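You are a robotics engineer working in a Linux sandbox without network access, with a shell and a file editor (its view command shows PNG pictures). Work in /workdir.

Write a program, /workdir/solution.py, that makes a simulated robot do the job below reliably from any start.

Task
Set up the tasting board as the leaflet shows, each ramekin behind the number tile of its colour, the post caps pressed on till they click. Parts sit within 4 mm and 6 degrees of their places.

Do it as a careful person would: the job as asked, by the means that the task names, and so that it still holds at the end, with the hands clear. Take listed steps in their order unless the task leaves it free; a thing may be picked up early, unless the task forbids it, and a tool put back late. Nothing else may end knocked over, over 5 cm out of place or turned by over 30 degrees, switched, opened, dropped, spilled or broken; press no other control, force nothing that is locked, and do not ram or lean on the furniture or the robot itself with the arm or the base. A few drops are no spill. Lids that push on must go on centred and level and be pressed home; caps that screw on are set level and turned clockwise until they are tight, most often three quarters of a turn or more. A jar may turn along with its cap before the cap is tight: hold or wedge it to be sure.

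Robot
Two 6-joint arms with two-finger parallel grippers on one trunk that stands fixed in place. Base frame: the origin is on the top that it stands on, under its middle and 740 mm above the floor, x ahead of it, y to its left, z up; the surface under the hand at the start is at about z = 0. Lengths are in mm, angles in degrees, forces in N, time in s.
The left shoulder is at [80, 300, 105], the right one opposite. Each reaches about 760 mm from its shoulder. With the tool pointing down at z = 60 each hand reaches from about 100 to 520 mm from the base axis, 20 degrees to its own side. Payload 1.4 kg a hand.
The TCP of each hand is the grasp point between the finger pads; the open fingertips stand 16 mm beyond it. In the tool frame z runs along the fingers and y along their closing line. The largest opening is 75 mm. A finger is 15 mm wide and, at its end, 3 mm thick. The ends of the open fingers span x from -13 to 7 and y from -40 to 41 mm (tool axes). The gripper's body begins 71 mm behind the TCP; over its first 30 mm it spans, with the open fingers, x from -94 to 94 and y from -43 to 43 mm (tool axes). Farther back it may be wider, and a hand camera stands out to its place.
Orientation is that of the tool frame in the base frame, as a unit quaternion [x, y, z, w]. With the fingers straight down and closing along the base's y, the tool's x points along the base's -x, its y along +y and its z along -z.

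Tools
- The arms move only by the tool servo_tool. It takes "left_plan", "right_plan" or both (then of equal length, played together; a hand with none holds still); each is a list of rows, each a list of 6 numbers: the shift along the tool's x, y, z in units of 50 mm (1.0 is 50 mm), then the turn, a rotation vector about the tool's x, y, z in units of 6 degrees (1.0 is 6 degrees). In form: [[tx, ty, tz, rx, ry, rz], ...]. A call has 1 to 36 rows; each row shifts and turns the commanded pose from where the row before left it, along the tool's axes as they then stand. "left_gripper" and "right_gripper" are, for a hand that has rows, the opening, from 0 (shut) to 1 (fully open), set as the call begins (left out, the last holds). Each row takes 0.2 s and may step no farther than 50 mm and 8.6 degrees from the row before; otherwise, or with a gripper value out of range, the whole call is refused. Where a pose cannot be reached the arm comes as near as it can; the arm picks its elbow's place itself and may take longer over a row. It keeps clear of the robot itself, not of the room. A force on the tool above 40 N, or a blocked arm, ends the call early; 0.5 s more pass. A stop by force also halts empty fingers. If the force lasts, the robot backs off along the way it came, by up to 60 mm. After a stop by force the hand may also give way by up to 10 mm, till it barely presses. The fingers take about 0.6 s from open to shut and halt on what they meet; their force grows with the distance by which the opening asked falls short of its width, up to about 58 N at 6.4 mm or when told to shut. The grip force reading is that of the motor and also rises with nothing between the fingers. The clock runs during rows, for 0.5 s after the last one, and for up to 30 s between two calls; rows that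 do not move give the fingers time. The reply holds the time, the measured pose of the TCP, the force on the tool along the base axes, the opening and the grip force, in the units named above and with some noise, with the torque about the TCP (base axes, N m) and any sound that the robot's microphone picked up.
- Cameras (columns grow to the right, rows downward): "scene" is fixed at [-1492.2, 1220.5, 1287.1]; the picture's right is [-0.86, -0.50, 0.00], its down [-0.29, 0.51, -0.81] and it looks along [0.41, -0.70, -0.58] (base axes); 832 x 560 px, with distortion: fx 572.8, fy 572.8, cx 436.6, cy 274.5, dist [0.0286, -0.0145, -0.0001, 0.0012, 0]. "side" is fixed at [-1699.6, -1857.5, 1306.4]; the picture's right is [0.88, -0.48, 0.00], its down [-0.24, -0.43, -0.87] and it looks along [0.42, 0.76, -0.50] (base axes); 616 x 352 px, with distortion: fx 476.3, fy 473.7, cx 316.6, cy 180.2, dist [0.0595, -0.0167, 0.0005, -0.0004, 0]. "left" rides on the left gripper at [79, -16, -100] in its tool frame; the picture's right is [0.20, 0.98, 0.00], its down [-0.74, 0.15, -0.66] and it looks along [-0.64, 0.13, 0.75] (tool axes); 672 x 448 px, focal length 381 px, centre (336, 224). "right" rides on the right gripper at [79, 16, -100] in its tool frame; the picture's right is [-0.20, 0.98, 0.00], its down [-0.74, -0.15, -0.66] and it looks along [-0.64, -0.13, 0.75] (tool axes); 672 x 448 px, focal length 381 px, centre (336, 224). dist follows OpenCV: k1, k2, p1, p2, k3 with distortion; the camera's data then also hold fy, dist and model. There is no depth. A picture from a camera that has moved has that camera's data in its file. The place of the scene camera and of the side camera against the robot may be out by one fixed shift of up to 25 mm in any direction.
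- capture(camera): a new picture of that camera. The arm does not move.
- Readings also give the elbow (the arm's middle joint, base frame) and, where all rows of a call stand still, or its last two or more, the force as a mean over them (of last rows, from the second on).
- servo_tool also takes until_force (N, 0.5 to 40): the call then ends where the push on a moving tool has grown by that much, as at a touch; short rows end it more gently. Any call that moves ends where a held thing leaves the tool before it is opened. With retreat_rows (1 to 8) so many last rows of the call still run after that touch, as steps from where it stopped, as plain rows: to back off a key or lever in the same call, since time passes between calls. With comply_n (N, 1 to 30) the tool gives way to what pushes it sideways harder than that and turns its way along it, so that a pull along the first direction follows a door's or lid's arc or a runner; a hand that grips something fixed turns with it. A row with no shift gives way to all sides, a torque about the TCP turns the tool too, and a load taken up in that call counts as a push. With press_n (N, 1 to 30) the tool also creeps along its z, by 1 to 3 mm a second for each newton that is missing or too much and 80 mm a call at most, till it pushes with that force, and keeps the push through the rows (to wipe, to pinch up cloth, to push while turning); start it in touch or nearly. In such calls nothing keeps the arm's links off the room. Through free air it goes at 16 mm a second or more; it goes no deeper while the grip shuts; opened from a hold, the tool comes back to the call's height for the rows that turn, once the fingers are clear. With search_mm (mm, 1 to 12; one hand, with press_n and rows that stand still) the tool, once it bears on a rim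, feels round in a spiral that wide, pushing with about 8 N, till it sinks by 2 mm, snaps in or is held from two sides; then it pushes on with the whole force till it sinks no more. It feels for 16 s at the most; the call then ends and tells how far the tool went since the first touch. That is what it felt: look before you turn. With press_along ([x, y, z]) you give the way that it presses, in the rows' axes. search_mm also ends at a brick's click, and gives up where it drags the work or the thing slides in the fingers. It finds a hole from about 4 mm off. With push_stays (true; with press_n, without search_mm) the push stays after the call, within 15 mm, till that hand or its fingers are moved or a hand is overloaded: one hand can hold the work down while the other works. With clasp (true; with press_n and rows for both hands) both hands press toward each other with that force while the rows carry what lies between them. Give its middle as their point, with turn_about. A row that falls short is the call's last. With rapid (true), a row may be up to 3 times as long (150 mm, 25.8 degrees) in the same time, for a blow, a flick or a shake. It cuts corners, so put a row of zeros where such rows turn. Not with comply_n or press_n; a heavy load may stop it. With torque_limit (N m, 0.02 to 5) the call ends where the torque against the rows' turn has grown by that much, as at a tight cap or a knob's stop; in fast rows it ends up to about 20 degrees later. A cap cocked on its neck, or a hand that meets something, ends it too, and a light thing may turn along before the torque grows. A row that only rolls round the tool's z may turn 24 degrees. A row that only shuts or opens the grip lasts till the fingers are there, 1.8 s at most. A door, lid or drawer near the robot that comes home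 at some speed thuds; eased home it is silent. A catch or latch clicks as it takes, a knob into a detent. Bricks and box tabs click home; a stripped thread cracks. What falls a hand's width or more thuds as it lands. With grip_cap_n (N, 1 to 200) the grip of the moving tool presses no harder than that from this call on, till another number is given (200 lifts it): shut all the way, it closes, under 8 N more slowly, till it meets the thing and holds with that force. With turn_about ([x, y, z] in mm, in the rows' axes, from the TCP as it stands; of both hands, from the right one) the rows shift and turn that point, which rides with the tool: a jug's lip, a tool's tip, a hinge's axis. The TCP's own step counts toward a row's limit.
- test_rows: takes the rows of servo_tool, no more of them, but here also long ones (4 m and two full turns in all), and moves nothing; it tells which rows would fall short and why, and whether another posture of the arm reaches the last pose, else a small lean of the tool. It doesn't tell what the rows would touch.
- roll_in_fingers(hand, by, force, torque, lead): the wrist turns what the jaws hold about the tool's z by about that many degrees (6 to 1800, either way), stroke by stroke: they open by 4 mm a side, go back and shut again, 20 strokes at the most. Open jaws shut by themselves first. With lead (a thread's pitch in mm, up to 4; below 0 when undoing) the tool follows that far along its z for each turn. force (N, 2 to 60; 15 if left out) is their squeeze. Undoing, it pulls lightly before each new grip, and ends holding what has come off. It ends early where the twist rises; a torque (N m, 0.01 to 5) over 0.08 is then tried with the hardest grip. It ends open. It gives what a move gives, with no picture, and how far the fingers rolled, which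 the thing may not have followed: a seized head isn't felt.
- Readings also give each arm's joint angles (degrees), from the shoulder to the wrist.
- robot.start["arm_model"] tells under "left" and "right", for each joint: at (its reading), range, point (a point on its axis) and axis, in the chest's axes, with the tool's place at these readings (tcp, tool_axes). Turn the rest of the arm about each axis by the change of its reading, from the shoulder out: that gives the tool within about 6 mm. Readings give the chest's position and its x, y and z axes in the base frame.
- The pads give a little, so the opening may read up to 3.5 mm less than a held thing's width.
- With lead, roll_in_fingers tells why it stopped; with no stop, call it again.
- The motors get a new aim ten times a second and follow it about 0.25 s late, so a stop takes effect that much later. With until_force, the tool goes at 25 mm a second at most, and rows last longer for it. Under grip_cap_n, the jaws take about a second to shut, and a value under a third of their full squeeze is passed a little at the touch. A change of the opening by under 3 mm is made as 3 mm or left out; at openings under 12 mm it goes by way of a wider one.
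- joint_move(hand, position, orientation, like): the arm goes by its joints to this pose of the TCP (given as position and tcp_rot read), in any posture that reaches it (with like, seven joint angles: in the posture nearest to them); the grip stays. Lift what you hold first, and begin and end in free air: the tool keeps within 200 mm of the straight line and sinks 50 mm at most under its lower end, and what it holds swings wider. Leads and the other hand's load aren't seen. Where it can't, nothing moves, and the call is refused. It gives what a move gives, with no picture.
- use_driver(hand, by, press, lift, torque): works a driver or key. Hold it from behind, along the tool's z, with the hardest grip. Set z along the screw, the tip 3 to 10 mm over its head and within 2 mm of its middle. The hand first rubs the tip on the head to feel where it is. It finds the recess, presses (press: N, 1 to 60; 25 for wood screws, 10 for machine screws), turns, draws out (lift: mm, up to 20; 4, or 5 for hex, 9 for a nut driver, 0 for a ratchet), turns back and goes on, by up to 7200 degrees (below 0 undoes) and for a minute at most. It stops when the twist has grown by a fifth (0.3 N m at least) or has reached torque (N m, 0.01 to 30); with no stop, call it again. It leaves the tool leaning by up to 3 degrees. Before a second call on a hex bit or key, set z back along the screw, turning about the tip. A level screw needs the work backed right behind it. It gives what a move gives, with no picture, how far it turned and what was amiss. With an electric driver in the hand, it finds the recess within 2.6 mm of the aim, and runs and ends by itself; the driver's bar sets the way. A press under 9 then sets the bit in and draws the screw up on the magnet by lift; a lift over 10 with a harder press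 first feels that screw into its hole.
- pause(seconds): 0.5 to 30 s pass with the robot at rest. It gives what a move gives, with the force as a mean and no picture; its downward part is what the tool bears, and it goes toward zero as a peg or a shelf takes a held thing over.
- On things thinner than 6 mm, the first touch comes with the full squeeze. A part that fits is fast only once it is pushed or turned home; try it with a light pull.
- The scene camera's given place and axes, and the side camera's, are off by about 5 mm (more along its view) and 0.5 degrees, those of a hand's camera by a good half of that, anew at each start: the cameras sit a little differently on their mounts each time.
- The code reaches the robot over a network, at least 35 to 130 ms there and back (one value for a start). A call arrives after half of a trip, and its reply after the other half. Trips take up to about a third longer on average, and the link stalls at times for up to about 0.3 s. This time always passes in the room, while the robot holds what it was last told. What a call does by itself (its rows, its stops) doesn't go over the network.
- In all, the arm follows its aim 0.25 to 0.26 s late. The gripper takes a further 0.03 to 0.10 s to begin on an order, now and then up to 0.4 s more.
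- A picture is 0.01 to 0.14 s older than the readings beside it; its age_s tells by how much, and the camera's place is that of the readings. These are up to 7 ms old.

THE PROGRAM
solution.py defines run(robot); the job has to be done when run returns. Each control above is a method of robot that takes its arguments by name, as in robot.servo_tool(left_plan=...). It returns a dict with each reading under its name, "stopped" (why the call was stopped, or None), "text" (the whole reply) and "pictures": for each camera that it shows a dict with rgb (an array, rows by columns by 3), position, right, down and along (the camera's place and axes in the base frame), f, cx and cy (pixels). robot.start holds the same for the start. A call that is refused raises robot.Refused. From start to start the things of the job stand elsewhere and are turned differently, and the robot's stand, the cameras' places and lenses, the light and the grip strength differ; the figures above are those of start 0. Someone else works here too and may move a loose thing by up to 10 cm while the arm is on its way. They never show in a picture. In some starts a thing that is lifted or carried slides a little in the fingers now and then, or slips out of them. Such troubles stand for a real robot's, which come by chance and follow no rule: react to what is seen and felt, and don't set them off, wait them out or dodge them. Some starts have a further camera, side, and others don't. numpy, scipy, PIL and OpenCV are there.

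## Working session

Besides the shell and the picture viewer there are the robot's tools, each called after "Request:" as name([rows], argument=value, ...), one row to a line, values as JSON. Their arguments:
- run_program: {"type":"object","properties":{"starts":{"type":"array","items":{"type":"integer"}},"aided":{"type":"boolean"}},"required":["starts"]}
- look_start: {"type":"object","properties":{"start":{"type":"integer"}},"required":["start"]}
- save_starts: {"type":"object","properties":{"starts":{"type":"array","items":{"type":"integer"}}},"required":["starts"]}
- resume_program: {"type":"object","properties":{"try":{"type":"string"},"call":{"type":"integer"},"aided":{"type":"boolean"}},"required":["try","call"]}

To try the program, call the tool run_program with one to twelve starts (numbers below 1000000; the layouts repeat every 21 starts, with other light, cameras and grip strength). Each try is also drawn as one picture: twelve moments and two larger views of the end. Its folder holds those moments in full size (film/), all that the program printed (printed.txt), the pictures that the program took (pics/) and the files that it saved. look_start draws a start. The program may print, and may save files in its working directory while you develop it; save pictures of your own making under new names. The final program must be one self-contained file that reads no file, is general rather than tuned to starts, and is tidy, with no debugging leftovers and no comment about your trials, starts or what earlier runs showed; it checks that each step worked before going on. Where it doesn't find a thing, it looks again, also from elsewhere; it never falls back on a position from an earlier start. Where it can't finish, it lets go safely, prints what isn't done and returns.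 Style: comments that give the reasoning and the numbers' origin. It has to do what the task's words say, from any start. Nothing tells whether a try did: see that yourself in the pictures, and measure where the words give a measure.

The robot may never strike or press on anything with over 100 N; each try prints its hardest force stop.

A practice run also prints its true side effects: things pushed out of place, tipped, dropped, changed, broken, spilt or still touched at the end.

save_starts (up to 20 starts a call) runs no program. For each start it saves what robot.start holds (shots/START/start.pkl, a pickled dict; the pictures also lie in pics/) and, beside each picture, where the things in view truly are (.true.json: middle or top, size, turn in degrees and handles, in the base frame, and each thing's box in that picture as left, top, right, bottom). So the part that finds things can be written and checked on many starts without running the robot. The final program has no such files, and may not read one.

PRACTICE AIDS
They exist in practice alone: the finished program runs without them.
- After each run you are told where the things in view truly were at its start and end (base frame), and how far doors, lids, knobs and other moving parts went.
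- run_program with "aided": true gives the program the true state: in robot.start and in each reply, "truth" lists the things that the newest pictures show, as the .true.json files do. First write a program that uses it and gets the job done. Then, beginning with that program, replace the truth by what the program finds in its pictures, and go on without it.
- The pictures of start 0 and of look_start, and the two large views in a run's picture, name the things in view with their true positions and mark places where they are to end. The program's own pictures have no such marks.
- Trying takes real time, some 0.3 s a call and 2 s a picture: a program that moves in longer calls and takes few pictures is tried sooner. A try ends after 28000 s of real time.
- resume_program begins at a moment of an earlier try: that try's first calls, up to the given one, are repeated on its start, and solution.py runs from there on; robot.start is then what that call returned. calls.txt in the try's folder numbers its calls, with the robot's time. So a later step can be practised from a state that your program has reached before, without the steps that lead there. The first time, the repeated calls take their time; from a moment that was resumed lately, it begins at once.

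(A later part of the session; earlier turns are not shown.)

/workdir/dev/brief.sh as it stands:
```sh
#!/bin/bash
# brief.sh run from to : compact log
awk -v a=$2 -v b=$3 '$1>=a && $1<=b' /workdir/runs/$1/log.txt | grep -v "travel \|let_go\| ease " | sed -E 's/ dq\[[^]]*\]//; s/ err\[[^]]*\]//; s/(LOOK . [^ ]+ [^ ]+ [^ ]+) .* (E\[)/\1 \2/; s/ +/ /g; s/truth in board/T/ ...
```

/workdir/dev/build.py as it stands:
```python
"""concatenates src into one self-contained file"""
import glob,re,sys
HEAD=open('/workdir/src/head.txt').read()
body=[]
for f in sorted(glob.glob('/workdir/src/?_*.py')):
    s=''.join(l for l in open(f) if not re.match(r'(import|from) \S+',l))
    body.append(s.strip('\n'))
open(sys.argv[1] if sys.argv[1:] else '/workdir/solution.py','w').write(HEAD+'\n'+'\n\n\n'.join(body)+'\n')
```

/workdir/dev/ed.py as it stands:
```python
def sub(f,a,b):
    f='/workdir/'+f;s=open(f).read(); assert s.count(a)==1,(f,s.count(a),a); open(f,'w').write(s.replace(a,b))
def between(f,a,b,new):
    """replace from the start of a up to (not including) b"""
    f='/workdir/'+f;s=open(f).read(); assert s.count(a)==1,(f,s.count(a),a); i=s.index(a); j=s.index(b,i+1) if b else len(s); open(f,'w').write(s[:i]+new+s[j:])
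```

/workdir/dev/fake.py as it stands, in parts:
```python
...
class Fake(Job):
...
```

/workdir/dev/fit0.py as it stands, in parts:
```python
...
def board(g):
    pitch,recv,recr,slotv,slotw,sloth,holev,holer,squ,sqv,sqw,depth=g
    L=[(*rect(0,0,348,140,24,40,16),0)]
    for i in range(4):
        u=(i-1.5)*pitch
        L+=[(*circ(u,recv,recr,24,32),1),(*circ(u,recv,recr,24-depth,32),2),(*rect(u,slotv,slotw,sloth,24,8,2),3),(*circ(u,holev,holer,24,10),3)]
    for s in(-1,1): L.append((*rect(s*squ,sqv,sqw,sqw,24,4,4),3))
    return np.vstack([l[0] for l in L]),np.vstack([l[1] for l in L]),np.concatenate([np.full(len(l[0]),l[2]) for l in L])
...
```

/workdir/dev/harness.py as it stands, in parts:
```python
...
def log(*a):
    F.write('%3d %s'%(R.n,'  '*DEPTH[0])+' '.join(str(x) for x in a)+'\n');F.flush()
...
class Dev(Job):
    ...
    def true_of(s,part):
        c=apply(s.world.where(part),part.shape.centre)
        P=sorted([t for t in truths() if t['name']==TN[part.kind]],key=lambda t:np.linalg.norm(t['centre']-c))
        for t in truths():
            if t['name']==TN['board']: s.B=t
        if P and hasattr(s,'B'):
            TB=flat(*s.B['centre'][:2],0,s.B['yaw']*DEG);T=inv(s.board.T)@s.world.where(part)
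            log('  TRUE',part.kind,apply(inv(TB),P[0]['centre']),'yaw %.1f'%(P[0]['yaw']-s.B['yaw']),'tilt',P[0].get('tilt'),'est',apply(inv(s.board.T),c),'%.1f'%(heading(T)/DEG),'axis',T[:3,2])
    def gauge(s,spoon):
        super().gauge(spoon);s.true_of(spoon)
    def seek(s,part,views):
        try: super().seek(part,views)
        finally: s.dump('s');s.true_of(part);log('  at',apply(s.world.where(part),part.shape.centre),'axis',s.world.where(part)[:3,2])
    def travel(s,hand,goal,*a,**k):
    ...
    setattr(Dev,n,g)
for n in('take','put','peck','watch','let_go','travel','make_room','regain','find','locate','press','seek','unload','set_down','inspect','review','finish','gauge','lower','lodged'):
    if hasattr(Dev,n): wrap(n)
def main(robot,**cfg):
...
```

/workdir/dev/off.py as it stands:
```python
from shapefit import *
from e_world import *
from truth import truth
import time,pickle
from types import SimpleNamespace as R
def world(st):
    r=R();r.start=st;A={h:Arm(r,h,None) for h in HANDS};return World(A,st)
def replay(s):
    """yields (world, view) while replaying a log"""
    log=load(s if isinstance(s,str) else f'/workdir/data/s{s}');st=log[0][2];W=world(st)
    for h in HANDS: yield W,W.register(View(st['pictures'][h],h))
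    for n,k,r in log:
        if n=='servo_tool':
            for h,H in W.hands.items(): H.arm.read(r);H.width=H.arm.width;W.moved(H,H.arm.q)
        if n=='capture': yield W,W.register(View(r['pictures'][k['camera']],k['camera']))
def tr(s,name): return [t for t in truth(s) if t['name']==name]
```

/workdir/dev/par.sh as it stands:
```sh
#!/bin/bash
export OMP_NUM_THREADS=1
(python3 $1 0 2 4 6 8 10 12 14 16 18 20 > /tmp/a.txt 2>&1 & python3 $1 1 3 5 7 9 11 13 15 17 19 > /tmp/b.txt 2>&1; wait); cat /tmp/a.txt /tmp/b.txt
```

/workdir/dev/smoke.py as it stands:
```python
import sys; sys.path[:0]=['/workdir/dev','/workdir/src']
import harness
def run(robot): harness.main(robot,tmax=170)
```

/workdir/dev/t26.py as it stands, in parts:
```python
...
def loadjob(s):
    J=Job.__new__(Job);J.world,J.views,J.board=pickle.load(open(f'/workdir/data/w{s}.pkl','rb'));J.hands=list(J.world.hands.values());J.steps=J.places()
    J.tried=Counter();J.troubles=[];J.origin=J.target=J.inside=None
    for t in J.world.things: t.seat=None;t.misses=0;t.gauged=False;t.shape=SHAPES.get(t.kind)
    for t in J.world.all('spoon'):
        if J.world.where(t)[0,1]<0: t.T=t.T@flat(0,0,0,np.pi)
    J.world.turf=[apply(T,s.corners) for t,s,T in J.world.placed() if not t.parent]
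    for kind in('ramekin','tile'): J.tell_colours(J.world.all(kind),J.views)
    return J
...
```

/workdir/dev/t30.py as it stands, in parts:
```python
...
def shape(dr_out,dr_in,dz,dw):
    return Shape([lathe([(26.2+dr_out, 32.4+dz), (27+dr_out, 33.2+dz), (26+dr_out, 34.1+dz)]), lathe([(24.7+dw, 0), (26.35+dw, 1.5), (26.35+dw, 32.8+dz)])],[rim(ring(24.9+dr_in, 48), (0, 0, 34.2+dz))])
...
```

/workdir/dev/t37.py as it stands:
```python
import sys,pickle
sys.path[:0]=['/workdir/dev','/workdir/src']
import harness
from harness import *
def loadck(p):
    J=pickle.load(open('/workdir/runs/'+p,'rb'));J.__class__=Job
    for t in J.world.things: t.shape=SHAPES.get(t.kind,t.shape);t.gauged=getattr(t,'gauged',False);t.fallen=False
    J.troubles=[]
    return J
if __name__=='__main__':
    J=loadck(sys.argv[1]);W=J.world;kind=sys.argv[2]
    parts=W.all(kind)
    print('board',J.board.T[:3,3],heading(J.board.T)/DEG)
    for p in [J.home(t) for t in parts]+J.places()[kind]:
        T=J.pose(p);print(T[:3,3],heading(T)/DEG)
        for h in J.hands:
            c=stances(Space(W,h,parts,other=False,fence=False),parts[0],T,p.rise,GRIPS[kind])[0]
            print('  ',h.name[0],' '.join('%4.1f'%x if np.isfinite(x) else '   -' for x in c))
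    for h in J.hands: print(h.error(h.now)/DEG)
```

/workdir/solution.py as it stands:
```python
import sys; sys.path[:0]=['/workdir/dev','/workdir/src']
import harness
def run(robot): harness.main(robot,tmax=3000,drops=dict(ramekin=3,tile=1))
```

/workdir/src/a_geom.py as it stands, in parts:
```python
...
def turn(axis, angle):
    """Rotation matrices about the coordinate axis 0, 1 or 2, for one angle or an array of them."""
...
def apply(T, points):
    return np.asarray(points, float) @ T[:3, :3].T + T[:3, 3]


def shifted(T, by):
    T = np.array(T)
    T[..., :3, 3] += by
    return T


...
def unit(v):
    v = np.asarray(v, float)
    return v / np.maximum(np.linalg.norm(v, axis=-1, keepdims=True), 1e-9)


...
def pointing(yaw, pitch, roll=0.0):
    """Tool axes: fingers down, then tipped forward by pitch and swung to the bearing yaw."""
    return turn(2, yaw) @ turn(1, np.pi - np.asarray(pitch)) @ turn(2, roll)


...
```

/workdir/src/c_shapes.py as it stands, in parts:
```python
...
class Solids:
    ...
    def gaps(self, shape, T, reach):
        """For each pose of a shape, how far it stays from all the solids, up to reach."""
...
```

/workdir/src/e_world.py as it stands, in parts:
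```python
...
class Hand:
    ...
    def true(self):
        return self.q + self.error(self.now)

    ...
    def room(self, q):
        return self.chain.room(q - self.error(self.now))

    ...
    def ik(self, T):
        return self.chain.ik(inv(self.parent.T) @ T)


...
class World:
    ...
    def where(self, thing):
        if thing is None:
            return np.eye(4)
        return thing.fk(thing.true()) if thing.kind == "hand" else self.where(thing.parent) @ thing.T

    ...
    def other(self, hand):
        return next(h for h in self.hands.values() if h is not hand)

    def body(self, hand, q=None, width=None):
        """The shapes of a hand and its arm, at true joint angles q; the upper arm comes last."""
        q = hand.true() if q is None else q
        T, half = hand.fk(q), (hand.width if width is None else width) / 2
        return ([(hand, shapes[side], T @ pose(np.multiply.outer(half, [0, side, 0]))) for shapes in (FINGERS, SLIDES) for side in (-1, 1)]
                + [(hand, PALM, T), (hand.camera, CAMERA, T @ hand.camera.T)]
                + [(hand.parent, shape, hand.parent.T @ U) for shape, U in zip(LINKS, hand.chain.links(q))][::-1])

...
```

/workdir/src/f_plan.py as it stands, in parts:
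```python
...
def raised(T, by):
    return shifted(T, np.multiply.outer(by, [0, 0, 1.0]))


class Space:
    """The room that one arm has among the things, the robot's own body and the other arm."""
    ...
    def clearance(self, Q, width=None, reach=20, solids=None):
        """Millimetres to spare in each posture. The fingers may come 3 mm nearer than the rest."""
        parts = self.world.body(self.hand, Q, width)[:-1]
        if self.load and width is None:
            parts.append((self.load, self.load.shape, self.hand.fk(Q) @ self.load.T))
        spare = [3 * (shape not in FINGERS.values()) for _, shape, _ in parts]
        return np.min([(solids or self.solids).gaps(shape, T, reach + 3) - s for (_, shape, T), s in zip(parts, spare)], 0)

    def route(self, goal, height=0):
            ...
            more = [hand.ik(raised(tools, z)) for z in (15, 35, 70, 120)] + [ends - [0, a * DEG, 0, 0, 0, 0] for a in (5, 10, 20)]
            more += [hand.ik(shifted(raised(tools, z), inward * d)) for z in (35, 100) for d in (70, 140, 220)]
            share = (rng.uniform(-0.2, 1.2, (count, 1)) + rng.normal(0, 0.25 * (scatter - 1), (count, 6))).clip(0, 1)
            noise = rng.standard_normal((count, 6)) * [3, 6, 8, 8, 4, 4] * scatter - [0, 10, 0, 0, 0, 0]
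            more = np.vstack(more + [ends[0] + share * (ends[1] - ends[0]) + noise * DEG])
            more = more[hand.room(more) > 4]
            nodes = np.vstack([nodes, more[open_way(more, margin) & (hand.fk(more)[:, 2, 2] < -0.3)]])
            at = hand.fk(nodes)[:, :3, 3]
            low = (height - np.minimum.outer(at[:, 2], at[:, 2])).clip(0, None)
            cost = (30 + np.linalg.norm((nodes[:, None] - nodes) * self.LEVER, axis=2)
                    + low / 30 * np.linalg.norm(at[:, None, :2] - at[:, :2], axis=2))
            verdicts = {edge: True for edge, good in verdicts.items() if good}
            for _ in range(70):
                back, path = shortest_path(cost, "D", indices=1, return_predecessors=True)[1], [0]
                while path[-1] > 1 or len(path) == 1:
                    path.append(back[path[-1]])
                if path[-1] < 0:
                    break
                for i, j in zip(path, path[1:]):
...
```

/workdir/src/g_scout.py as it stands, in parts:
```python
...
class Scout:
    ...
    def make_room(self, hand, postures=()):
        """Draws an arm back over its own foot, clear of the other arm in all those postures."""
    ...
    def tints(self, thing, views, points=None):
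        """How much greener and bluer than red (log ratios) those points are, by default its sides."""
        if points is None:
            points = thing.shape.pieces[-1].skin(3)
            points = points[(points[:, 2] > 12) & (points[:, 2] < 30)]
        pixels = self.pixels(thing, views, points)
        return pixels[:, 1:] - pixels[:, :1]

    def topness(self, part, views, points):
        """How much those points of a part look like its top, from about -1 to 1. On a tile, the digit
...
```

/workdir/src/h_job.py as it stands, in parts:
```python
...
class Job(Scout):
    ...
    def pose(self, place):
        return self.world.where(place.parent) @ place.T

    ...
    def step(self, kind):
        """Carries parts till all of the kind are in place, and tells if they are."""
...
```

```bash
cd /workdir/dev; sed -i 's/J.troubles=\[\];J.origin/J.troubles=[];J.clicked=False;J.origin/; s/t.gauged=False;t.shape/t.gauged=t.fallen=False;t.shape/' t26.py; cat > t64.py <<'E'
from t37 import *
import glob,re
for d in sorted(glob.glob('/workdir/runs/023*')):
    r=d.split('/')[-1];cks=sorted(glob.glob(d+'/ck/*.pkl'));J=loadck(r+'/ck/'+cks[0].split('/')[-1])
    white=np.median(np.vstack([J.tints(t,J.views,TOPS['ramekin']) for t in J.world.all('ramekin')]),0);o=r[-2:]
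    for l in open(d+'/log.txt'):
        m=re.match(r' *(\d+) +TRUE (ramekin|tile) \[(.*?)\] yaw (\S+) tilt (\S+) est \[(.*?)\]',l)
        if not m: continue
        J=loadck(r+'/ck/%03ds.pkl'%int(m[1]));est=np.array(m[6].split(),float);J.white=white
        p=min(J.world.all(m[2]),key=lambda t:np.linalg.norm(apply(inv(J.board.T)@J.world.where(t),t.shape.centre)-est))
        if p.lost: continue
        flip=pose([0,0,2*p.shape.centre[2]],turn(1,np.pi));T=J.world.where(p);o+=' |%s %s%d t%s:'%(m[1],p.kind[0],p.colour,m[5])
        for v in J.views[-2:]:
            sq=abs(unit(J.world.where(v.eye)[:3,3]-apply(T,p.shape.centre))@T[:3,2-(p.kind=='tile')])
            if sq>.35: o+=' (%.1f)'%sq+','.join('-' if x is None else '%.1f'%x for x in [J.topness(p,[v],apply(U,TOPS[p.kind])) for U in(np.eye(4),flip)])
    print(o)
E
OMP_NUM_THREADS=1 python3 t64.py; ./par.sh fake.py | grep -v "set up" | sed -E 's/\([0-9.]+\)//g'
```

```text
21 |52 r0 t0: (0.7)1.1,- (0.6)1.0,- |820 t3 t90: (0.9)2.3,1.2 (0.4)3.7,0.2
31 |79 r1 t92: (0.6)-1.2,- (0.6)-2.8,- |112 r1 t149: |893 t0 t90: (0.6)4.0,0.7
33 |647 t3 t90: (0.9)3.4,0.2 (0.5)3.0,0.1
34 |50 r1 t0: (0.7)1.0,- |58 r0 t0: (0.7)1.0,- (0.8)1.0,- |131 r2 t15: |176 r3 t0: (0.9)-,1.0 (0.8)-,1.0 |206 r3 t90: (0.8)-,1.7 |653 t3 t90: (0.5)2.8,0.1 (0.6)2.3,0.1
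35 |51 r1 t0: |97 r0 t0: (0.7)1.0,- (0.9)1.0,- |143 r0 t0: (0.8)1.0,- |161 r3 t0: (0.8)-,1.0 (0.4)-,1.1 |187 r3 t90: (0.8)-,-0.2 |243 r0 t0: (0.4)1.0,- |781 t0 t90:
36 |129 r3 t16: |147 r3 t0: (0.8)0.9,- (0.8)0.9,- |596 t3 t0: (1.0)0.2,2.4 (0.5)0.8,1.9 |600 t3 t0: (0.4)1.5,0.5
37 |49 r1 t0: (0.5)0.9,- |79 r0 t41: (1.0)1.1,- |101 r0 t0: (0.7)1.0,- |707 t3 t90: (0.8)1.5,0.2 (0.9)1.3,0.1
38 |63 r0 t0: (0.4)1.0,- |83 r3 t0: (0.6)1.0,- (0.6)1.0,- |105 r3 t27: |126 r3 t0: (0.9)-,0.8 |153 r3 t90: (0.8)0.9,-
39 |98 r2 t0: (0.6)1.0,- (0.5)1.0,- |118 r2 t90: (0.8)-0.9,- |145 r2 t180: (0.8)-1.0,- (0.6)-0.8,- |787 t2 t90: (0.8)2.2,0.2 (0.8)1.8,0.1
40 |49 r1 t0: (0.7)1.0,- |624 t1 t0:
41 |121 r3 t90: (0.9)-,-2.8
0 Lra11 Lra12 Lra23 Lra35 Rpo24 Rpo11 Lpo54 Lra36 Lca20 Rca39 Rsp45 Rsp49 Rsp59 Lsp49 Rsp59 Lti5 Rti5 Lti10 Lti15 revTrue calls 361 168 21s
2 Lra18 Lra24 Lra36 Lra42 Rpo12 Rpo42 Rra30 Rca9 Lca34 Rsp29 Rsp34 Rsp44 Rsp60 Rti5 Lti10 Rti5 Rti5 revTrue calls 325 153 16s
4 Lra11 Lra12 Lra11 Lra30 Lpo17 Lpo29 Rra41 Lca20 Lca29 Lsp34 Lsp39 Lsp49 Lsp59 Lti9 Lti4 Lti4 Lti0 revTrue calls 321 153 14s
6 Lra12 Lra17 Lra36 Lra35 Rpo12 Lpo36 Rra36 Lca29 Rca40 Rsp35 Rsp49 Lsp60 Rsp30 Rsp59 Lti10 Lti10 Lti15 Rti5 revTrue calls 348 163 34s
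8 Lra11 Lra11 Lra11 Lra18 Rpo12 Lpo36 Lra24 Lca9 Rca20 Rsp29 Rsp39 Rsp14(--) Rsp54 Lsp64 !!the right arm can't make room Lsp64 !!the right arm can't make room Lsp64 !!the right arm can't make room Lsp64 !!the right arm can't make room Lsp44 Rsp39 Lti5 Rti5 Lti5 Rti10 revTrue calls 366 170 30s
10 Lra12 Lra18 Lra30 Lra41 Rpo11 Lpo53 Rra36 Lca19 Rca34 Rsp34 Rsp44 Rsp54 Rsp59 Lti4 Rti4 Rti10 Rti15 revTrue calls 327 153 16s
12 Lra11 Lra12 Lra18 Lra29 Rpo12 Lpo54 Rra30 Lca14 Rca29 Rsp34 Rsp39 Rsp54 Lsp45 Rsp54 Rti4 Lti4 Rti4 Rti9 revTrue calls 348 163 22s
14 Lra11 Lra12 Lra18 Lra29 Rpo30 Lpo48 Lra30 Rca39 Lca19 Rsp45 Rsp50 Rsp59 Lsp44 Rsp60 Rti5 Lti5 Lti5 Lti10 revTrue calls 346 163 24s
16 Lra12 Lra12 Lra24 !!the left arm finds no way !!the left arm finds no way !!the left arm finds no way Lra30 !!the left arm finds no way !!the left arm finds no way !!the left arm finds no way Lra35 Lra35 !!the left arm finds no way !!the left arm finds no way !!the left arm finds no way Lra23 Rpo24 Lpo48 Lra36 Lca14 Rca39 Rsp45 Rsp15 Rsp50 Rsp59 Lsp65 Rti4 Lti4 Rti14 Rti14 revTrue calls 395 185 60s
18 Lra11 Lra11 Lra11 Lra23 Rpo18 Lpo42 Lra17 Lca9 Lca45 Rsp40 Rsp45 Rsp55 Rsp60 Rti5 Lti5 Lti5 Lti5 revTrue calls 326 153 23s
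20 Lra12 Lra12 Lra23 Lra36 Rpo18 Rpo48 Lra35 Lca14 Rca25 Rsp35 Rsp45 Rsp50 Rsp60 Rti5 Lti5 Rti10 Lti15 revTrue calls 323 153 21s
1 Lra18 Lra17 Lra30 Lra42 Rpo11 Rpo47 Rra36 Lca29 Rca34 Rsp34 Rsp45 Lsp60 Rsp45 Rsp59 Lti9 Rti4 Lti9 Lti19 revTrue calls 349 163 22s
3 Lra11 Lra23 Lra23 Lra47 Lpo29 Rpo24 Rra42 Lca29 Lca45 Rsp54 Lsp59 Rsp19 Lsp49 Rsp14 Lsp59 Lti9 Lti9 Lti9 Lti14 revTrue calls 356 169 36s
5 Lra11 Lra11 Lra11 Lra24 Rpo11 Lpo53 Rra36 Lca14 Rca25 !!the left arm can't make room Rca20 Rsp35 Rsp45 Rsp60 Lsp39 Rsp59 Lti4 Lti9 Rti4 Rti14 revTrue calls 350 163 22s
7 Lra12 Lra12 Lra11 Lra24 Rpo11 Rpo41 Rra18 Lca10 Rca24 Rsp29 Rsp34 Rsp44 Rsp59 Lti5 Lti5 Rti5 Rti5 revTrue calls 329 153 28s
9 Lra11 Lra12 Lra17 Lra29 Rpo30 Rpo12 Lpo42 Lra29 Lca15 Rca34 Rsp49 Rsp55 Rsp60 Lsp70 Rti9 Lti4 Rti14 Rti19 revTrue calls 340 158 21s
11 Lra11 Lra12 Lra17 Lra36 Rpo23 Lpo54 Lra36 Lca14 Rca29 Rsp44 Rsp50 Rsp60 Lsp45 Rsp60 Lti4 Rti4 Lti9 Lti14 revTrue calls 350 163 21s
13 Lra11 Lra11 Lra23 Lra35 Rpo24 Lpo54 Lra35 Lca14 Rca24 Rsp45 Rsp14 Rsp50 Rsp59 Rsp59 Rti5 Lti5 Rti10 Lti10 revTrue calls 344 161 29s
15 Lra11 Lra11 Lra24 Lra36 Rpo17 Lpo47 Lra42 Lca19 Rca24 Rsp40 Rsp50 Lsp60 Rsp50 Rsp60 Rti4 Lti9 Rti9 Rti19 revTrue calls 346 163 20s
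17 Lra18 Lra30 Lra29 Lra35 Rpo18 Lpo36 Rra42 Lca39 Lca44 Lsp50 Lsp59 Rsp40 Lsp59 Lti10 Lti10 Lti15 Lti20 revTrue calls 323 153 16s
19 Lra12 Lra17 Lra24 Lra35 Rpo23 Rpo53 Lra30 Lca14 Rca24 Rsp45 Rsp50 Rsp55 Rsp60 Rti4 Lti4 Rti14 Rti14 revTrue calls 325 153 20s
```

```bash
cd /workdir/dev; cat > t67.py <<'E'
from fake import *
n=int(sys.argv[1]);J=loadjob(n);J.__class__=Fake;J.out=str(n);J.calls=J.looks=0
route=Space.route
def spy(s,goal,height=0):
    r=route(s,goal,height)
    if r is None:
        h=s.hand;E=np.array([h.true(),goal]);print(h.name,getattr(s.load,'kind',0),E/DEG,s.clearance(E),h.fk(E)[:,:3,3],'line',s.clearance(np.linspace(*E,12)),'up',s.clearance(h.ik(raised([h.fk(E[0])]*4,np.array([5,15,35,70])))),h.room(h.ik(raised([h.fk(E[0])]*4,np.array([5,15,35,70])))))
        for q in E: print([round(float(s.solids.gaps(sh,T[None],30)[0])) for _,sh,T in J.world.body(h,q)])
        raise SystemExit
    return r
Space.route=spy
for kind in J.steps: J.step(kind)
E
OMP_NUM_THREADS=1 python3 t67.py 16
```

```text
left ramekin [[ 15.15  49.24  56.71  51.4   89.93   0.21]
 [-37.87  39.9   66.55  50.58  88.96  -4.78]] [9.01 9.  ] [[556.73 441.14  41.32]
 [440.67  -0.51  65.27]] line [ 9.01 11.78  0.45 -3.3  -3.22 -3.3  -3.27 -3.28  3.8   5.63  2.44  9.  ] up [14.01 18.38 20.   20.  ] [30.26 27.84 22.1   6.46]
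[25, 15, 30, 18, 28, 30, 30, 30, -35]
[25, 20, 30, 30, 30, 30, 30, 30, -34]
```

```bash
cd /workdir/dev; cat > t67.py <<'E'
from fake import *
n=int(sys.argv[1]);J=loadjob(n);J.__class__=Fake;J.out=str(n);J.calls=J.looks=0
route=Space.route;N=[0]
def spy(s,goal,height=0):
    r=route(s,goal,height);h=s.hand
    if r is None or N[0]:
        E=np.array([h.true(),goal]);o=J.world.other(h);print(h.name,r is not None,len(s.solids.planes),getattr(s.load,'kind',0),s.clearance(E),h.fk(E)[:,:3,3].round().ravel(),'other',J.world.where(o)[:3,3].round())
        N[0]+=1
        if N[0]>7: raise SystemExit
    return r
Space.route=spy
print([(t.kind,t.T[:2,3].round()) for t in J.world.things if t.shape and not t.parent])
for kind in J.steps: J.step(kind)
E
OMP_NUM_THREADS=1 python3 t67.py 16
```

```text
[('board', array([441.,  36.])), ('leaflet', array([550.,  79.])), ('rail', array([172., -38.])), ('tile stand', array([326.,  -2.])), ('post stand', array([ 471., -179.])), ('spoon stand', array([ 437., -283.])), ('ramekin', array([364., 271.])), ('ramekin', array([560., 442.])), ('ramekin', array([436., 323.])), ('ramekin', array([256., 171.])), ('cap', array([268., 279.])), ('cap', array([293., 240.]))]
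left False 76 ramekin [9.01 9.  ] [557. 441.  41. 441.  -1.  65.] other [ 288. -310.  199.]
left False 60 ramekin [9.01 9.  ] [557. 441.  41. 441.  -1.  65.] other [ 288. -310.  199.]
left False 76 ramekin [9.01 9.  ] [557. 441.  41. 441.  -1.  65.] other [ 288. -310.  199.]
left False 60 ramekin [9.01 9.  ] [557. 441.  41. 441.  -1.  65.] other [ 288. -310.  199.]
left False 76 ramekin [9.01 9.  ] [557. 441.  41. 441.  -1.  65.] other [ 288. -310.  199.]
left True 60 ramekin [9.01 9.  ] [557. 441.  41. 441.  -1.  65.] other [ 288. -310.  199.]
right True 78 0 [20. 20.] [ 288. -310.  199.  300. -300.  190.] other [557. 441.  41.]
left False 76 ramekin [9.01 9.  ] [557. 441.  41. 441.  -1.  65.] other [ 300. -300.  190.]
```

```bash
cd /workdir/dev; cat > t67.py <<'E'
from fake import *
n=int(sys.argv[1]);J=loadjob(n);J.__class__=Fake;J.out=str(n);J.calls=J.looks=0
route=Space.route;N=[0]
def spy(s,goal,height=0):
    r=route(s,goal,height);h=s.hand
    if r is None:
        for z in(0,0,0,90,90,90,140,140,140):
            r=route(s,goal,z);print(z,None if r is None else h.fk(r)[:,:3,3].round().ravel())
        E=np.array([h.true(),goal]);T=h.fk(E);inward=unit((h.chain.base-T[:,:3,3])*[1,1,0])
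        for z,d in((35,0),(70,0),(35,70),(100,70),(100,140)):
            Q=h.ik(shifted(raised(T,z),inward*d));print(z,d,h.room(Q),s.clearance(np.linspace(E[0],Q[0],7)),s.clearance(np.linspace(E[1],Q[1],7)))
        raise SystemExit
    return r
Space.route=spy
for kind in J.steps: J.step(kind)
E
OMP_NUM_THREADS=1 python3 t67.py 16
```

```text
0 None
0 None
0 None
90 [490. 397. 181. 442.  -2. 107. 441.  -1.  65.]
90 [548. 439. 218. 520. 232. 216. 442.  -2. 107. 441.  -1.  65.]
90 [515. 423. 233. 420. -34. 114. 441.  -1.  65.]
140 [560. 442. 130. 523. 372. 213. 440.  -1. 148. 441.  -1.  65.]
140 [560. 442. 130. 565. 379. 344. 427.   6. 230. 441.  -1.  65.]
140 [560. 442. 130. 546. 382. 255. 486. 129. 204. 440.  -1. 148. 441.  -1.  65.]
35 0 [22.1  27.77] [ 9.01 14.86 18.02 18.67 19.33 20.   20.  ] [ 9.   14.84 19.01 19.07 19.01 18.81 19.24]
70 0 [ 6.46 17.96] [ 9.01 17.91 19.47 20.   20.   20.   20.  ] [ 9. 20. 20. 20. 20. 20. 20.]
35 70 [39.61 37.28] [ 9.01 16.4  19.73 20.   20.   20.   20.  ] [ 9.    9.85  3.45  3.08  8.64 13.58 17.89]
100 70 [24.45 21.92] [ 9.01 19.51 20.   20.   20.   20.   20.  ] [ 9.   10.66 18.38 20.   20.   20.   20.  ]
100 140 [30.84 26.27] [ 9.01 20.   20.   20.   20.   20.   20.  ] [ 9.    4.93 20.   20.   20.   20.   20.  ]
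```

```bash
cd /workdir; cat > /tmp/e4.py <<'E'
import sys;sys.path.insert(0,'/workdir/dev')
from ed import *
f='src/f_plan.py'
sub(f,'''            low = (height - np.minimum.outer(at[:, 2], at[:, 2])).clip(0, None)
''','''            low = (height - np.minimum.outer(at[:, 2], at[:, 2])).clip(0, None)
            height = min(150, height + 80)  # if no way is found so low, it is sought higher up
''')
E
python3 /tmp/e4.py; cd dev; cat > t67.py <<'E'
from fake import *
for n in(8,5,16):
  J=loadjob(n);J.__class__=Fake;J.out=str(n);J.calls=J.looks=0
  def spy(s,hand,postures=()):
    try: Job.make_room(s,hand,postures)
    except Trouble:
        space, side = Space(s.world, hand, postures=postures), np.sign(hand.chain.base[1])
        Q = np.array([hand.ik(pose(hand.chain.base + turn(2, side * a * DEG) @ [r, 0, z], pointing(side * a * DEG, 18 * DEG))) for a in (0, -20, 15, -40, 30, 50) for r in (240, 195) for z in (190, 160)])
        print(space.clearance(Q).round(),Space(s.world,hand).clearance(hand.true()[None]),[s.world.where(h)[:3,3].round() for h in s.hands]);raise
  Fake.make_room=spy
  for kind in J.steps: J.step(kind)
  print(J.troubles)
E
OMP_NUM_THREADS=1 python3 t67.py
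```

```text
[-54. -54. -45. -54. -58. -65. -61. -64. -36. -35. -29. -33. -65. -65. -65. -65. -21. -27. -17. -18.   4.  -1.   2.   3.] [20.] [array([398., 194., 139.]), array([397.,  22., 196.])]
[-54. -54. -45. -54. -58. -65. -61. -64. -36. -35. -29. -33. -65. -63. -65. -65. -21. -27. -17. -18.   4.  -1.   2.   3.] [20.] [array([398., 194., 139.]), array([397.,  22., 196.])]
[-54. -54. -45. -54. -58. -65. -61. -64. -36. -35. -29. -33. -65. -64. -65. -65. -21. -27. -17. -18.   4.  -1.   2.   3.] [20.] [array([398., 194., 139.]), array([397.,  22., 196.])]
[-54. -54. -45. -54. -58. -65. -61. -64. -36. -35. -29. -33. -65. -63. -65. -65. -21. -27. -17. -21.   4.  -1.   2.   3.] [20.] [array([398., 194., 139.]), array([397.,  22., 196.])]
["the right arm can't make room", "the right arm can't make room", "the right arm can't make room", "the right arm can't make room"]
[-13. -12. -18. -19. -41. -50. -50. -55.   4.   2.  -4.  -3. -64. -65. -65. -65.   3.   3.   4.   3.   1.   1.   5.   4.] [11.48] [array([466., 173., 132.]), array([387.,  25., 110.])]
["the left arm can't make room"]
[]
```

```bash
cd /workdir; cat > /tmp/e5.py <<'E'
import sys;sys.path.insert(0,'/workdir/dev')
from ed import *
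f='src/g_scout.py'
sub(f,'''                      for a in (0, -20, 15, -40, 30, 50) for r in (240, 195) for z in (190, 160)])
        for q in Q[(hand.room(Q) > 4) & (space.clearance(Q) > 13)][:3]:
            path = Space(world, hand).route(q, 150)
''','''                      for a in (0, -20, 15, -40, 30, 50, 65) for r in (240, 195) for z in (190, 160)])
        spare = np.where(hand.room(Q) > 4, space.clearance(Q).clip(None, 13), -99)
        for k in np.argsort(-spare, kind="stable")[:4]:
            path = Space(world, hand).route(Q[k], 150) if spare[k] > -4 else None
''')
E
python3 /tmp/e5.py; cd dev; OMP_NUM_THREADS=1 python3 t67.py; cd ..; cp dev/smoke.py solution.py; sed -i 's/tmax=170/tmax=330/' solution.py
```

```text
[]
[]
[]
```

Request:
run_program(starts=[13], aided=true)

```text
start 13: the program ran to its end; ended at 332 s after 171 calls; force stops 0; side effects: flight post1 is still touched; picture: runs/024_start13/film.png
truly, at the start (base frame, mm): tasting board middle [435.0, 34.0, 12.0], turned -76.0 degrees; tasting ramekin middle [389.0, 274.0, 17.0], turned -75.0 degrees; number tile middle [217.0, 44.0, 23.0], turned -92.0 degrees; tasting spoon middle [363.0, -321.0, 70.0], turned -78.0 degrees; tasting ramekin middle [308.0, 253.0, 17.0], turned -71.0 degrees; number tile middle [212.0, -100.0, 23.0], turned -92.0 degrees; tasting spoon middle [422.0, -302.0, 70.0], turned -8.0 degrees; tasting ramekin middle [436.0, 395.0, 17.0], turned -45.0 degrees; number tile middle [220.0, 116.0, 23.0], turned -92.0 degrees; tasting spoon middle [480.0, -297.0, 70.0], turned -78.0 degrees; tasting ramekin middle [276.0, 347.0, 17.0], turned -79.0 degrees; number tile middle [214.0, -28.0, 23.0], turned -92.0 degrees; tasting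 spoon middle [539.0, -285.0, 70.0], turned -78.0 degrees; rail post middle [390.0, -239.0, 49.0], turned -58.0 degrees; rail post middle [451.0, -201.0, 49.0], turned -58.0 degrees; spoon rail middle [319.0, -12.0, 6.0], turned -75.0 degrees
truly, at the end (base frame, mm): tasting board middle [435.0, 34.0, 12.0], turned -76.0 degrees; tasting ramekin middle [401.0, 144.0, 33.0], turned -106.0 degrees; number tile middle [217.0, 44.0, 23.0], turned -92.0 degrees; tasting spoon middle [363.0, -321.0, 70.0], turned -78.0 degrees; tasting ramekin middle [419.0, 71.0, 33.0], turned -85.0 degrees; number tile middle [212.0, -100.0, 23.0], turned -92.0 degrees; tasting spoon middle [422.0, -302.0, 70.0], turned -8.0 degrees; tasting ramekin middle [437.0, -4.0, 33.0], turned -92.0 degrees; number tile middle [220.0, 116.0, 23.0], turned -92.0 degrees; tasting spoon middle [480.0, -297.0, 70.0], turned -78.0 degrees; tasting ramekin middle [456.0, -78.0, 33.0], turned -146.0 degrees; number tile middle [214.0, -28.0, 23.0], turned -92.0 degrees; tasting spoon middle [539.0, -285.0, 70.0], turned -78.0 degrees; rail post middle [390.0, -239.0, 49.0], turned -59.0 degrees; rail post middle [522.0, -105.0, 72.0], turned -78.0 degrees; spoon rail middle [319.0, -12.0, 6.0], turned -75.0 degrees

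                                         ^^^^^^^^^^^^^^^^^^^^^^^^^^^^^^^^
RuntimeError: dev cutoff
```

```bash
cd /workdir; python3 dev/summ.py 024; sed -n 40,43p runs/024_start13/calls.txt | cut -c1-400; ls runs/024_start13/pics | head -4; cat runs/024_start13/pics/$(ls runs/024_start13/pics | grep json | tail -1) | head -c 600; python3 dev/build.py; python3 -c "
import solution; print('ok')"; python3 -m pyflakes solution.py 2>&1 | head; wc solution.py
```

```text
start13 t=332 real=524  34:Lram11>+ 60:Lram12>+ 80:Lram23>+ 105:Lram35 TEXT@106 !108[ramekin isn't where it was] regain:ramekin seek:ramekin 116:Lram29>+ 145:Rpos23> TB@171
40 90.3 s capture
41 92.2 s servo_tool
42 94.0 s servo_tool
43 95.5 s servo_tool
000_left.json
000_left.png
000_right.json
000_right.png
{"position": [425.3, 158.9, 85.8], "right": [0.9734, -0.0946, -0.2089], "down": [0.2102, 0.0052, 0.9776], "along": [-0.0914, -0.9955, 0.025], "f": 381.0, "cx": 336.0, "cy": 224.0, "age_s": 0.066}ok
python3.13: No module named pyflakes
  2348  16178 127962 solution.py
```

Request:
run_program(starts=[44,49])

```text
start 44: the program ran to its end; ended at 1303 s after 639 calls; force stops 0; side effects: none; picture: runs/025_start44/film.png
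truly, at the start (base frame, mm): tasting board middle [428.0, -105.0, 12.0], turned -99.0 degrees; tasting ramekin middle [502.0, 129.0, 17.0], turned -128.0 degrees; number tile middle [277.0, -89.0, 23.0], turned -110.0 degrees; tasting spoon middle [200.0, -449.0, 70.0], turned -93.0 degrees; tasting ramekin middle [389.0, 138.0, 17.0], turned -101.0 degrees; number tile middle [228.0, -225.0, 23.0], turned -110.0 degrees; tasting spoon middle [259.0, -452.0, 70.0], turned -93.0 degrees; tasting ramekin middle [555.0, 237.0, 17.0], turned -104.0 degrees; number tile middle [301.0, -21.0, 23.0], turned -110.0 degrees; tasting spoon middle [319.0, -456.0, 70.0], turned -93.0 degrees; tasting ramekin middle [451.0, 243.0, 17.0], turned -106.0 degrees; number tile middle [253.0, -157.0, 23.0], turned -110.0 degrees; tasting spoon middle [379.0, -459.0, 70.0], turned -93.0 degrees; rail post middle [320.0, -370.0, 49.0], turned -94.0 degrees; rail post middle [392.0, -374.0, 49.0], turned -94.0 degrees; spoon rail middle [197.0, 84.0, 6.0], turned -103.0 degrees
truly, at the end (base frame, mm): tasting board middle [428.0, -105.0, 12.0], turned -99.0 degrees; tasting ramekin middle [441.0, 9.0, 33.0], turned -153.0 degrees; number tile middle [392.0, 17.0, 32.0], turned -99.0 degrees; tasting spoon middle [474.0, -151.0, 81.0], turned -99.0 degrees; tasting ramekin middle [428.0, -66.0, 33.0], turned -109.0 degrees; number tile middle [379.0, -59.0, 32.0], turned -99.0 degrees; tasting spoon middle [462.0, -227.0, 81.0], turned -100.0 degrees; tasting ramekin middle [417.0, -143.0, 33.0], turned -162.0 degrees; number tile middle [367.0, -134.0, 32.0], turned -99.0 degrees; tasting spoon middle [486.0, -76.0, 81.0], turned -100.0 degrees; tasting ramekin middle [404.0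, -218.0, 33.0], turned -145.0 degrees; number tile middle [354.0, -209.0, 32.0], turned -99.0 degrees; tasting spoon middle [499.0, -1.0, 81.0], turned -100.0 degrees; rail post middle [454.0, -268.0, 53.0], turned -100.0 degrees; rail post middle [506.0, 40.0, 53.0], turned -9.0 degrees; spoon rail middle [480.0, -114.0, 80.0], turned -99.0 degrees
The tasting board is set up.

start 49: the program ran to its end; ended at 1117 s after 568 calls; force stops 0; side effects: none; picture: runs/025_start49/film.png
truly, at the start (base frame, mm): tasting board middle [334.0, -21.0, 12.0], turned -92.0 degrees; tasting ramekin middle [390.0, 204.0, 17.0], turned -92.0 degrees; number tile middle [210.0, 0.0, 23.0], turned -98.0 degrees; tasting spoon middle [339.0, -400.0, 70.0], turned -86.0 degrees; tasting ramekin middle [301.0, 211.0, 17.0], turned -94.0 degrees; number tile middle [190.0, -143.0, 23.0], turned -98.0 degrees; tasting spoon middle [399.0, -395.0, 70.0], turned -86.0 degrees; tasting ramekin middle [434.0, 309.0, 17.0], turned -66.0 degrees; number tile middle [220.0, 71.0, 23.0], turned -98.0 degrees; tasting spoon middle [459.0, -391.0, 70.0], turned -86.0 degrees; tasting ramekin middle [285.0, 300.0, 17.0], turned -85.0 degrees; number tile middle [200.0, -71.0, 23.0], turned -98.0 degrees; tasting spoon middle [519.0, -386.0, 70.0], turned -86.0 degrees; rail post middle [335.0, -293.0, 49.0], turned -96.0 degrees; rail post middle [406.0, -301.0, 49.0], turned -96.0 degrees; spoon rail middle [108.0, -41.0, 6.0], turned 95.0 degrees
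truly, at the end (base frame, mm): tasting board middle [334.0, -21.0, 12.0], turned -92.0 degrees; tasting ramekin middle [332.0, 94.0, 33.0], turned -109.0 degrees; number tile middle [282.0, 96.0, 32.0], turned -92.0 degrees; tasting spoon middle [384.0, -61.0, 81.0], turned -93.0 degrees; tasting ramekin middle [329.0, 17.0, 33.0], turned -126.0 degrees; number tile middle [279.0, 19.0, 32.0], turned -92.0 degrees; tasting spoon middle [381.0, -137.0, 81.0], turned -93.0 degrees; tasting ramekin middle [326.0, -58.0, 33.0], turned -113.0 degrees; number tile middle [276.0, -56.0, 32.0], turned -92.0 degrees; tasting spoon middle [388.0, 15.0, 81.0], turned -93.0 degrees; tasting ramekin middle [323.0, -134.0, 33.0], turned -165.0 degrees; number tile middle [273.0, -133.0, 32.0], turned -92.0 degrees; tasting spoon middle [391.0, 92.0, 81.0], turned -92.0 degrees; rail post middle [392.0, 133.0, 53.0], turned -2.0 degrees; rail post middle [380.0, -179.0, 53.0], turned -92.0 degrees; spoon rail middle [386.0, -23.0, 80.0], turned 88.0 degrees
The tasting board is set up.
```

View /workdir/runs/025_start44/film.png

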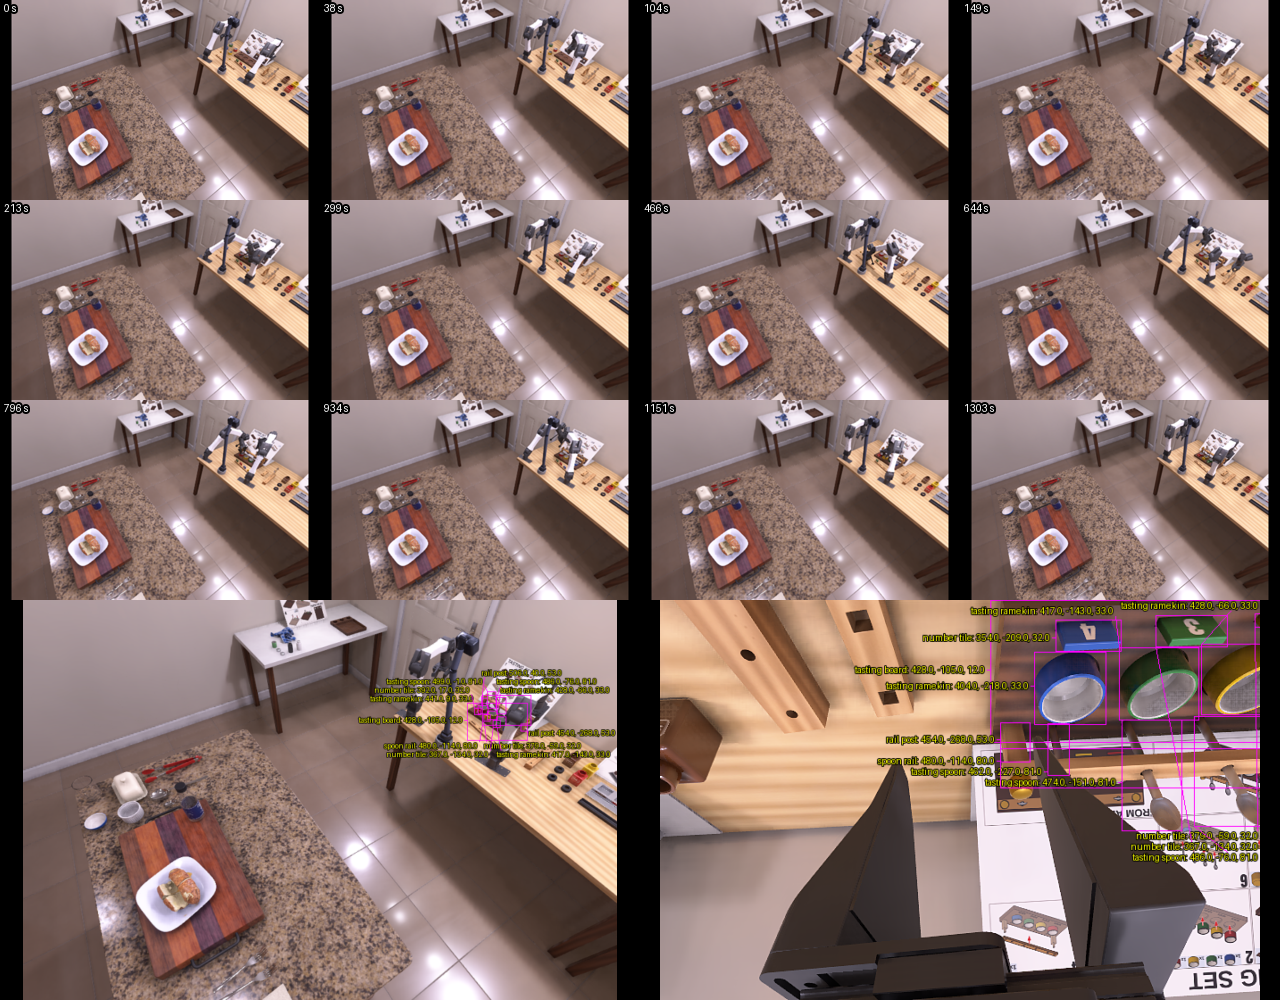

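```bash
cd /workdir; cp -r src src_bak5; cp solution.py data/solution_025.py; bash dev/brief.sh 024_start13 105 120 140; ls runs/025_start44/pics | tail -3
```

```text
105 LOOK l board:165/178 post:64/74 postS:40/42 E[-0.18 -0.36 -0.01 | 0.04 -0.01 -0.00] sig[0.17 0.14 0.05]
105 T [37.36 -7.25 33. ] yaw -16.0 est [38.02 -6.42 33.04]
105 ==== PLAN ramekin t=204 real=325 wait=298 pics=32
105 take left ramekin3 grip(w52 p35)
106 TEXT None ["left hand out of reach, approached as far as the arm can: row 27 (row 27: the arm would meet the robot's body; short by 20.0
106 l follow n5 F [3 1 4] 
107 LOOK l board:41/55 ramekin3:6/112! 
108 l follow n2 F [2 0 1] 
108 TROUBLE the ramekin isn't where it was
108 MISHAP the ramekin isn't where it was
108 regain ramekin3
108 inspect ramekin3 1
109 TEXT None ["left hand out of reach, approached as far as the arm can: row 2 (row 2: the arm would meet the robot's body; short by 4.0 mm
109 l follow n3 F [ 1 -1 -5] 
110 LOOK l board:46/57 ramekin3:2/112! 
110 inspect -> 0.03
110 seek ramekin3
110 find ramekin3
110 locate ramekin3 0.6
110 locate -> (np.float64(0.86), array([369.65, 371.31, -0.78]))
110 inspect ramekin3 2 2
111 l follow n5 F [4 2 1] 
112 LOOK l ramekin3:121/131(s16) 
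113 l follow n5 F [ 1 -1 -1] 
114 LOOK l ramekin3:54/80 
114 inspect -> 0.93
114 find ramekin3
114 locate ramekin3 0.6
114 locate -> (np.float64(0.85), array([366.13, 370.64, 1.82]))
115 l follow n3 F [-2 -1 -1] 
116 LOOK l ramekin3:122/139(s16) 
116 TRUE ramekin [-338.34 11.19 17. ] yaw -5.0 tilt 0 est [-339.04 8.44 17.63] 45.4 axis [-0. -0.01 1. ]
116 at [366.53 371.19 17.37] axis [-0.01 0. 1. ]
116 ==== PLAN ramekin t=230 real=357 wait=326 pics=37
116 take left ramekin3 grip(w52 p29)
117 l follow n5 F [-1 0 0] 
118 LOOK l ramekin3:104/118 
119 l follow n1 F [-4 -1 -2] 
120 l follow n2 F [-4 0 -1] 
694_left.png
696_right.json
696_right.png
```

```bash
cd /workdir; cat > solution.py <<'E'
import sys; sys.path[:0]=['/workdir/dev','/workdir/src']
import harness
def run(robot):
    k=int(abs(robot.start['left_position'][1])*10)%2
    harness.main(robot,tmax=3000,drops=[dict(post=2,rail=1,cap=1,spoon=1,tile=1),dict(cap=2,spoon=2,tile=2)][k])
E
python3 - <<'E'
import sys;sys.path.insert(0,'/workdir/dev')
from ed import *
sub('dev/harness.py',"'lower','lodged')","'lower','lodged','tell_ends')")
sub('dev/harness.py',"        super().gauge(spoon);s.true_of(spoon)\n","        super().gauge(spoon);s.true_of(spoon)\n    def topness(s,*a):\n        r=super().topness(*a);log('topness',r);return r\n")
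E
df -h /workdir | tail -1; du -sh runs
```

```text
/dev/vda        252G   22G   60G  27% /
20G	runs
```

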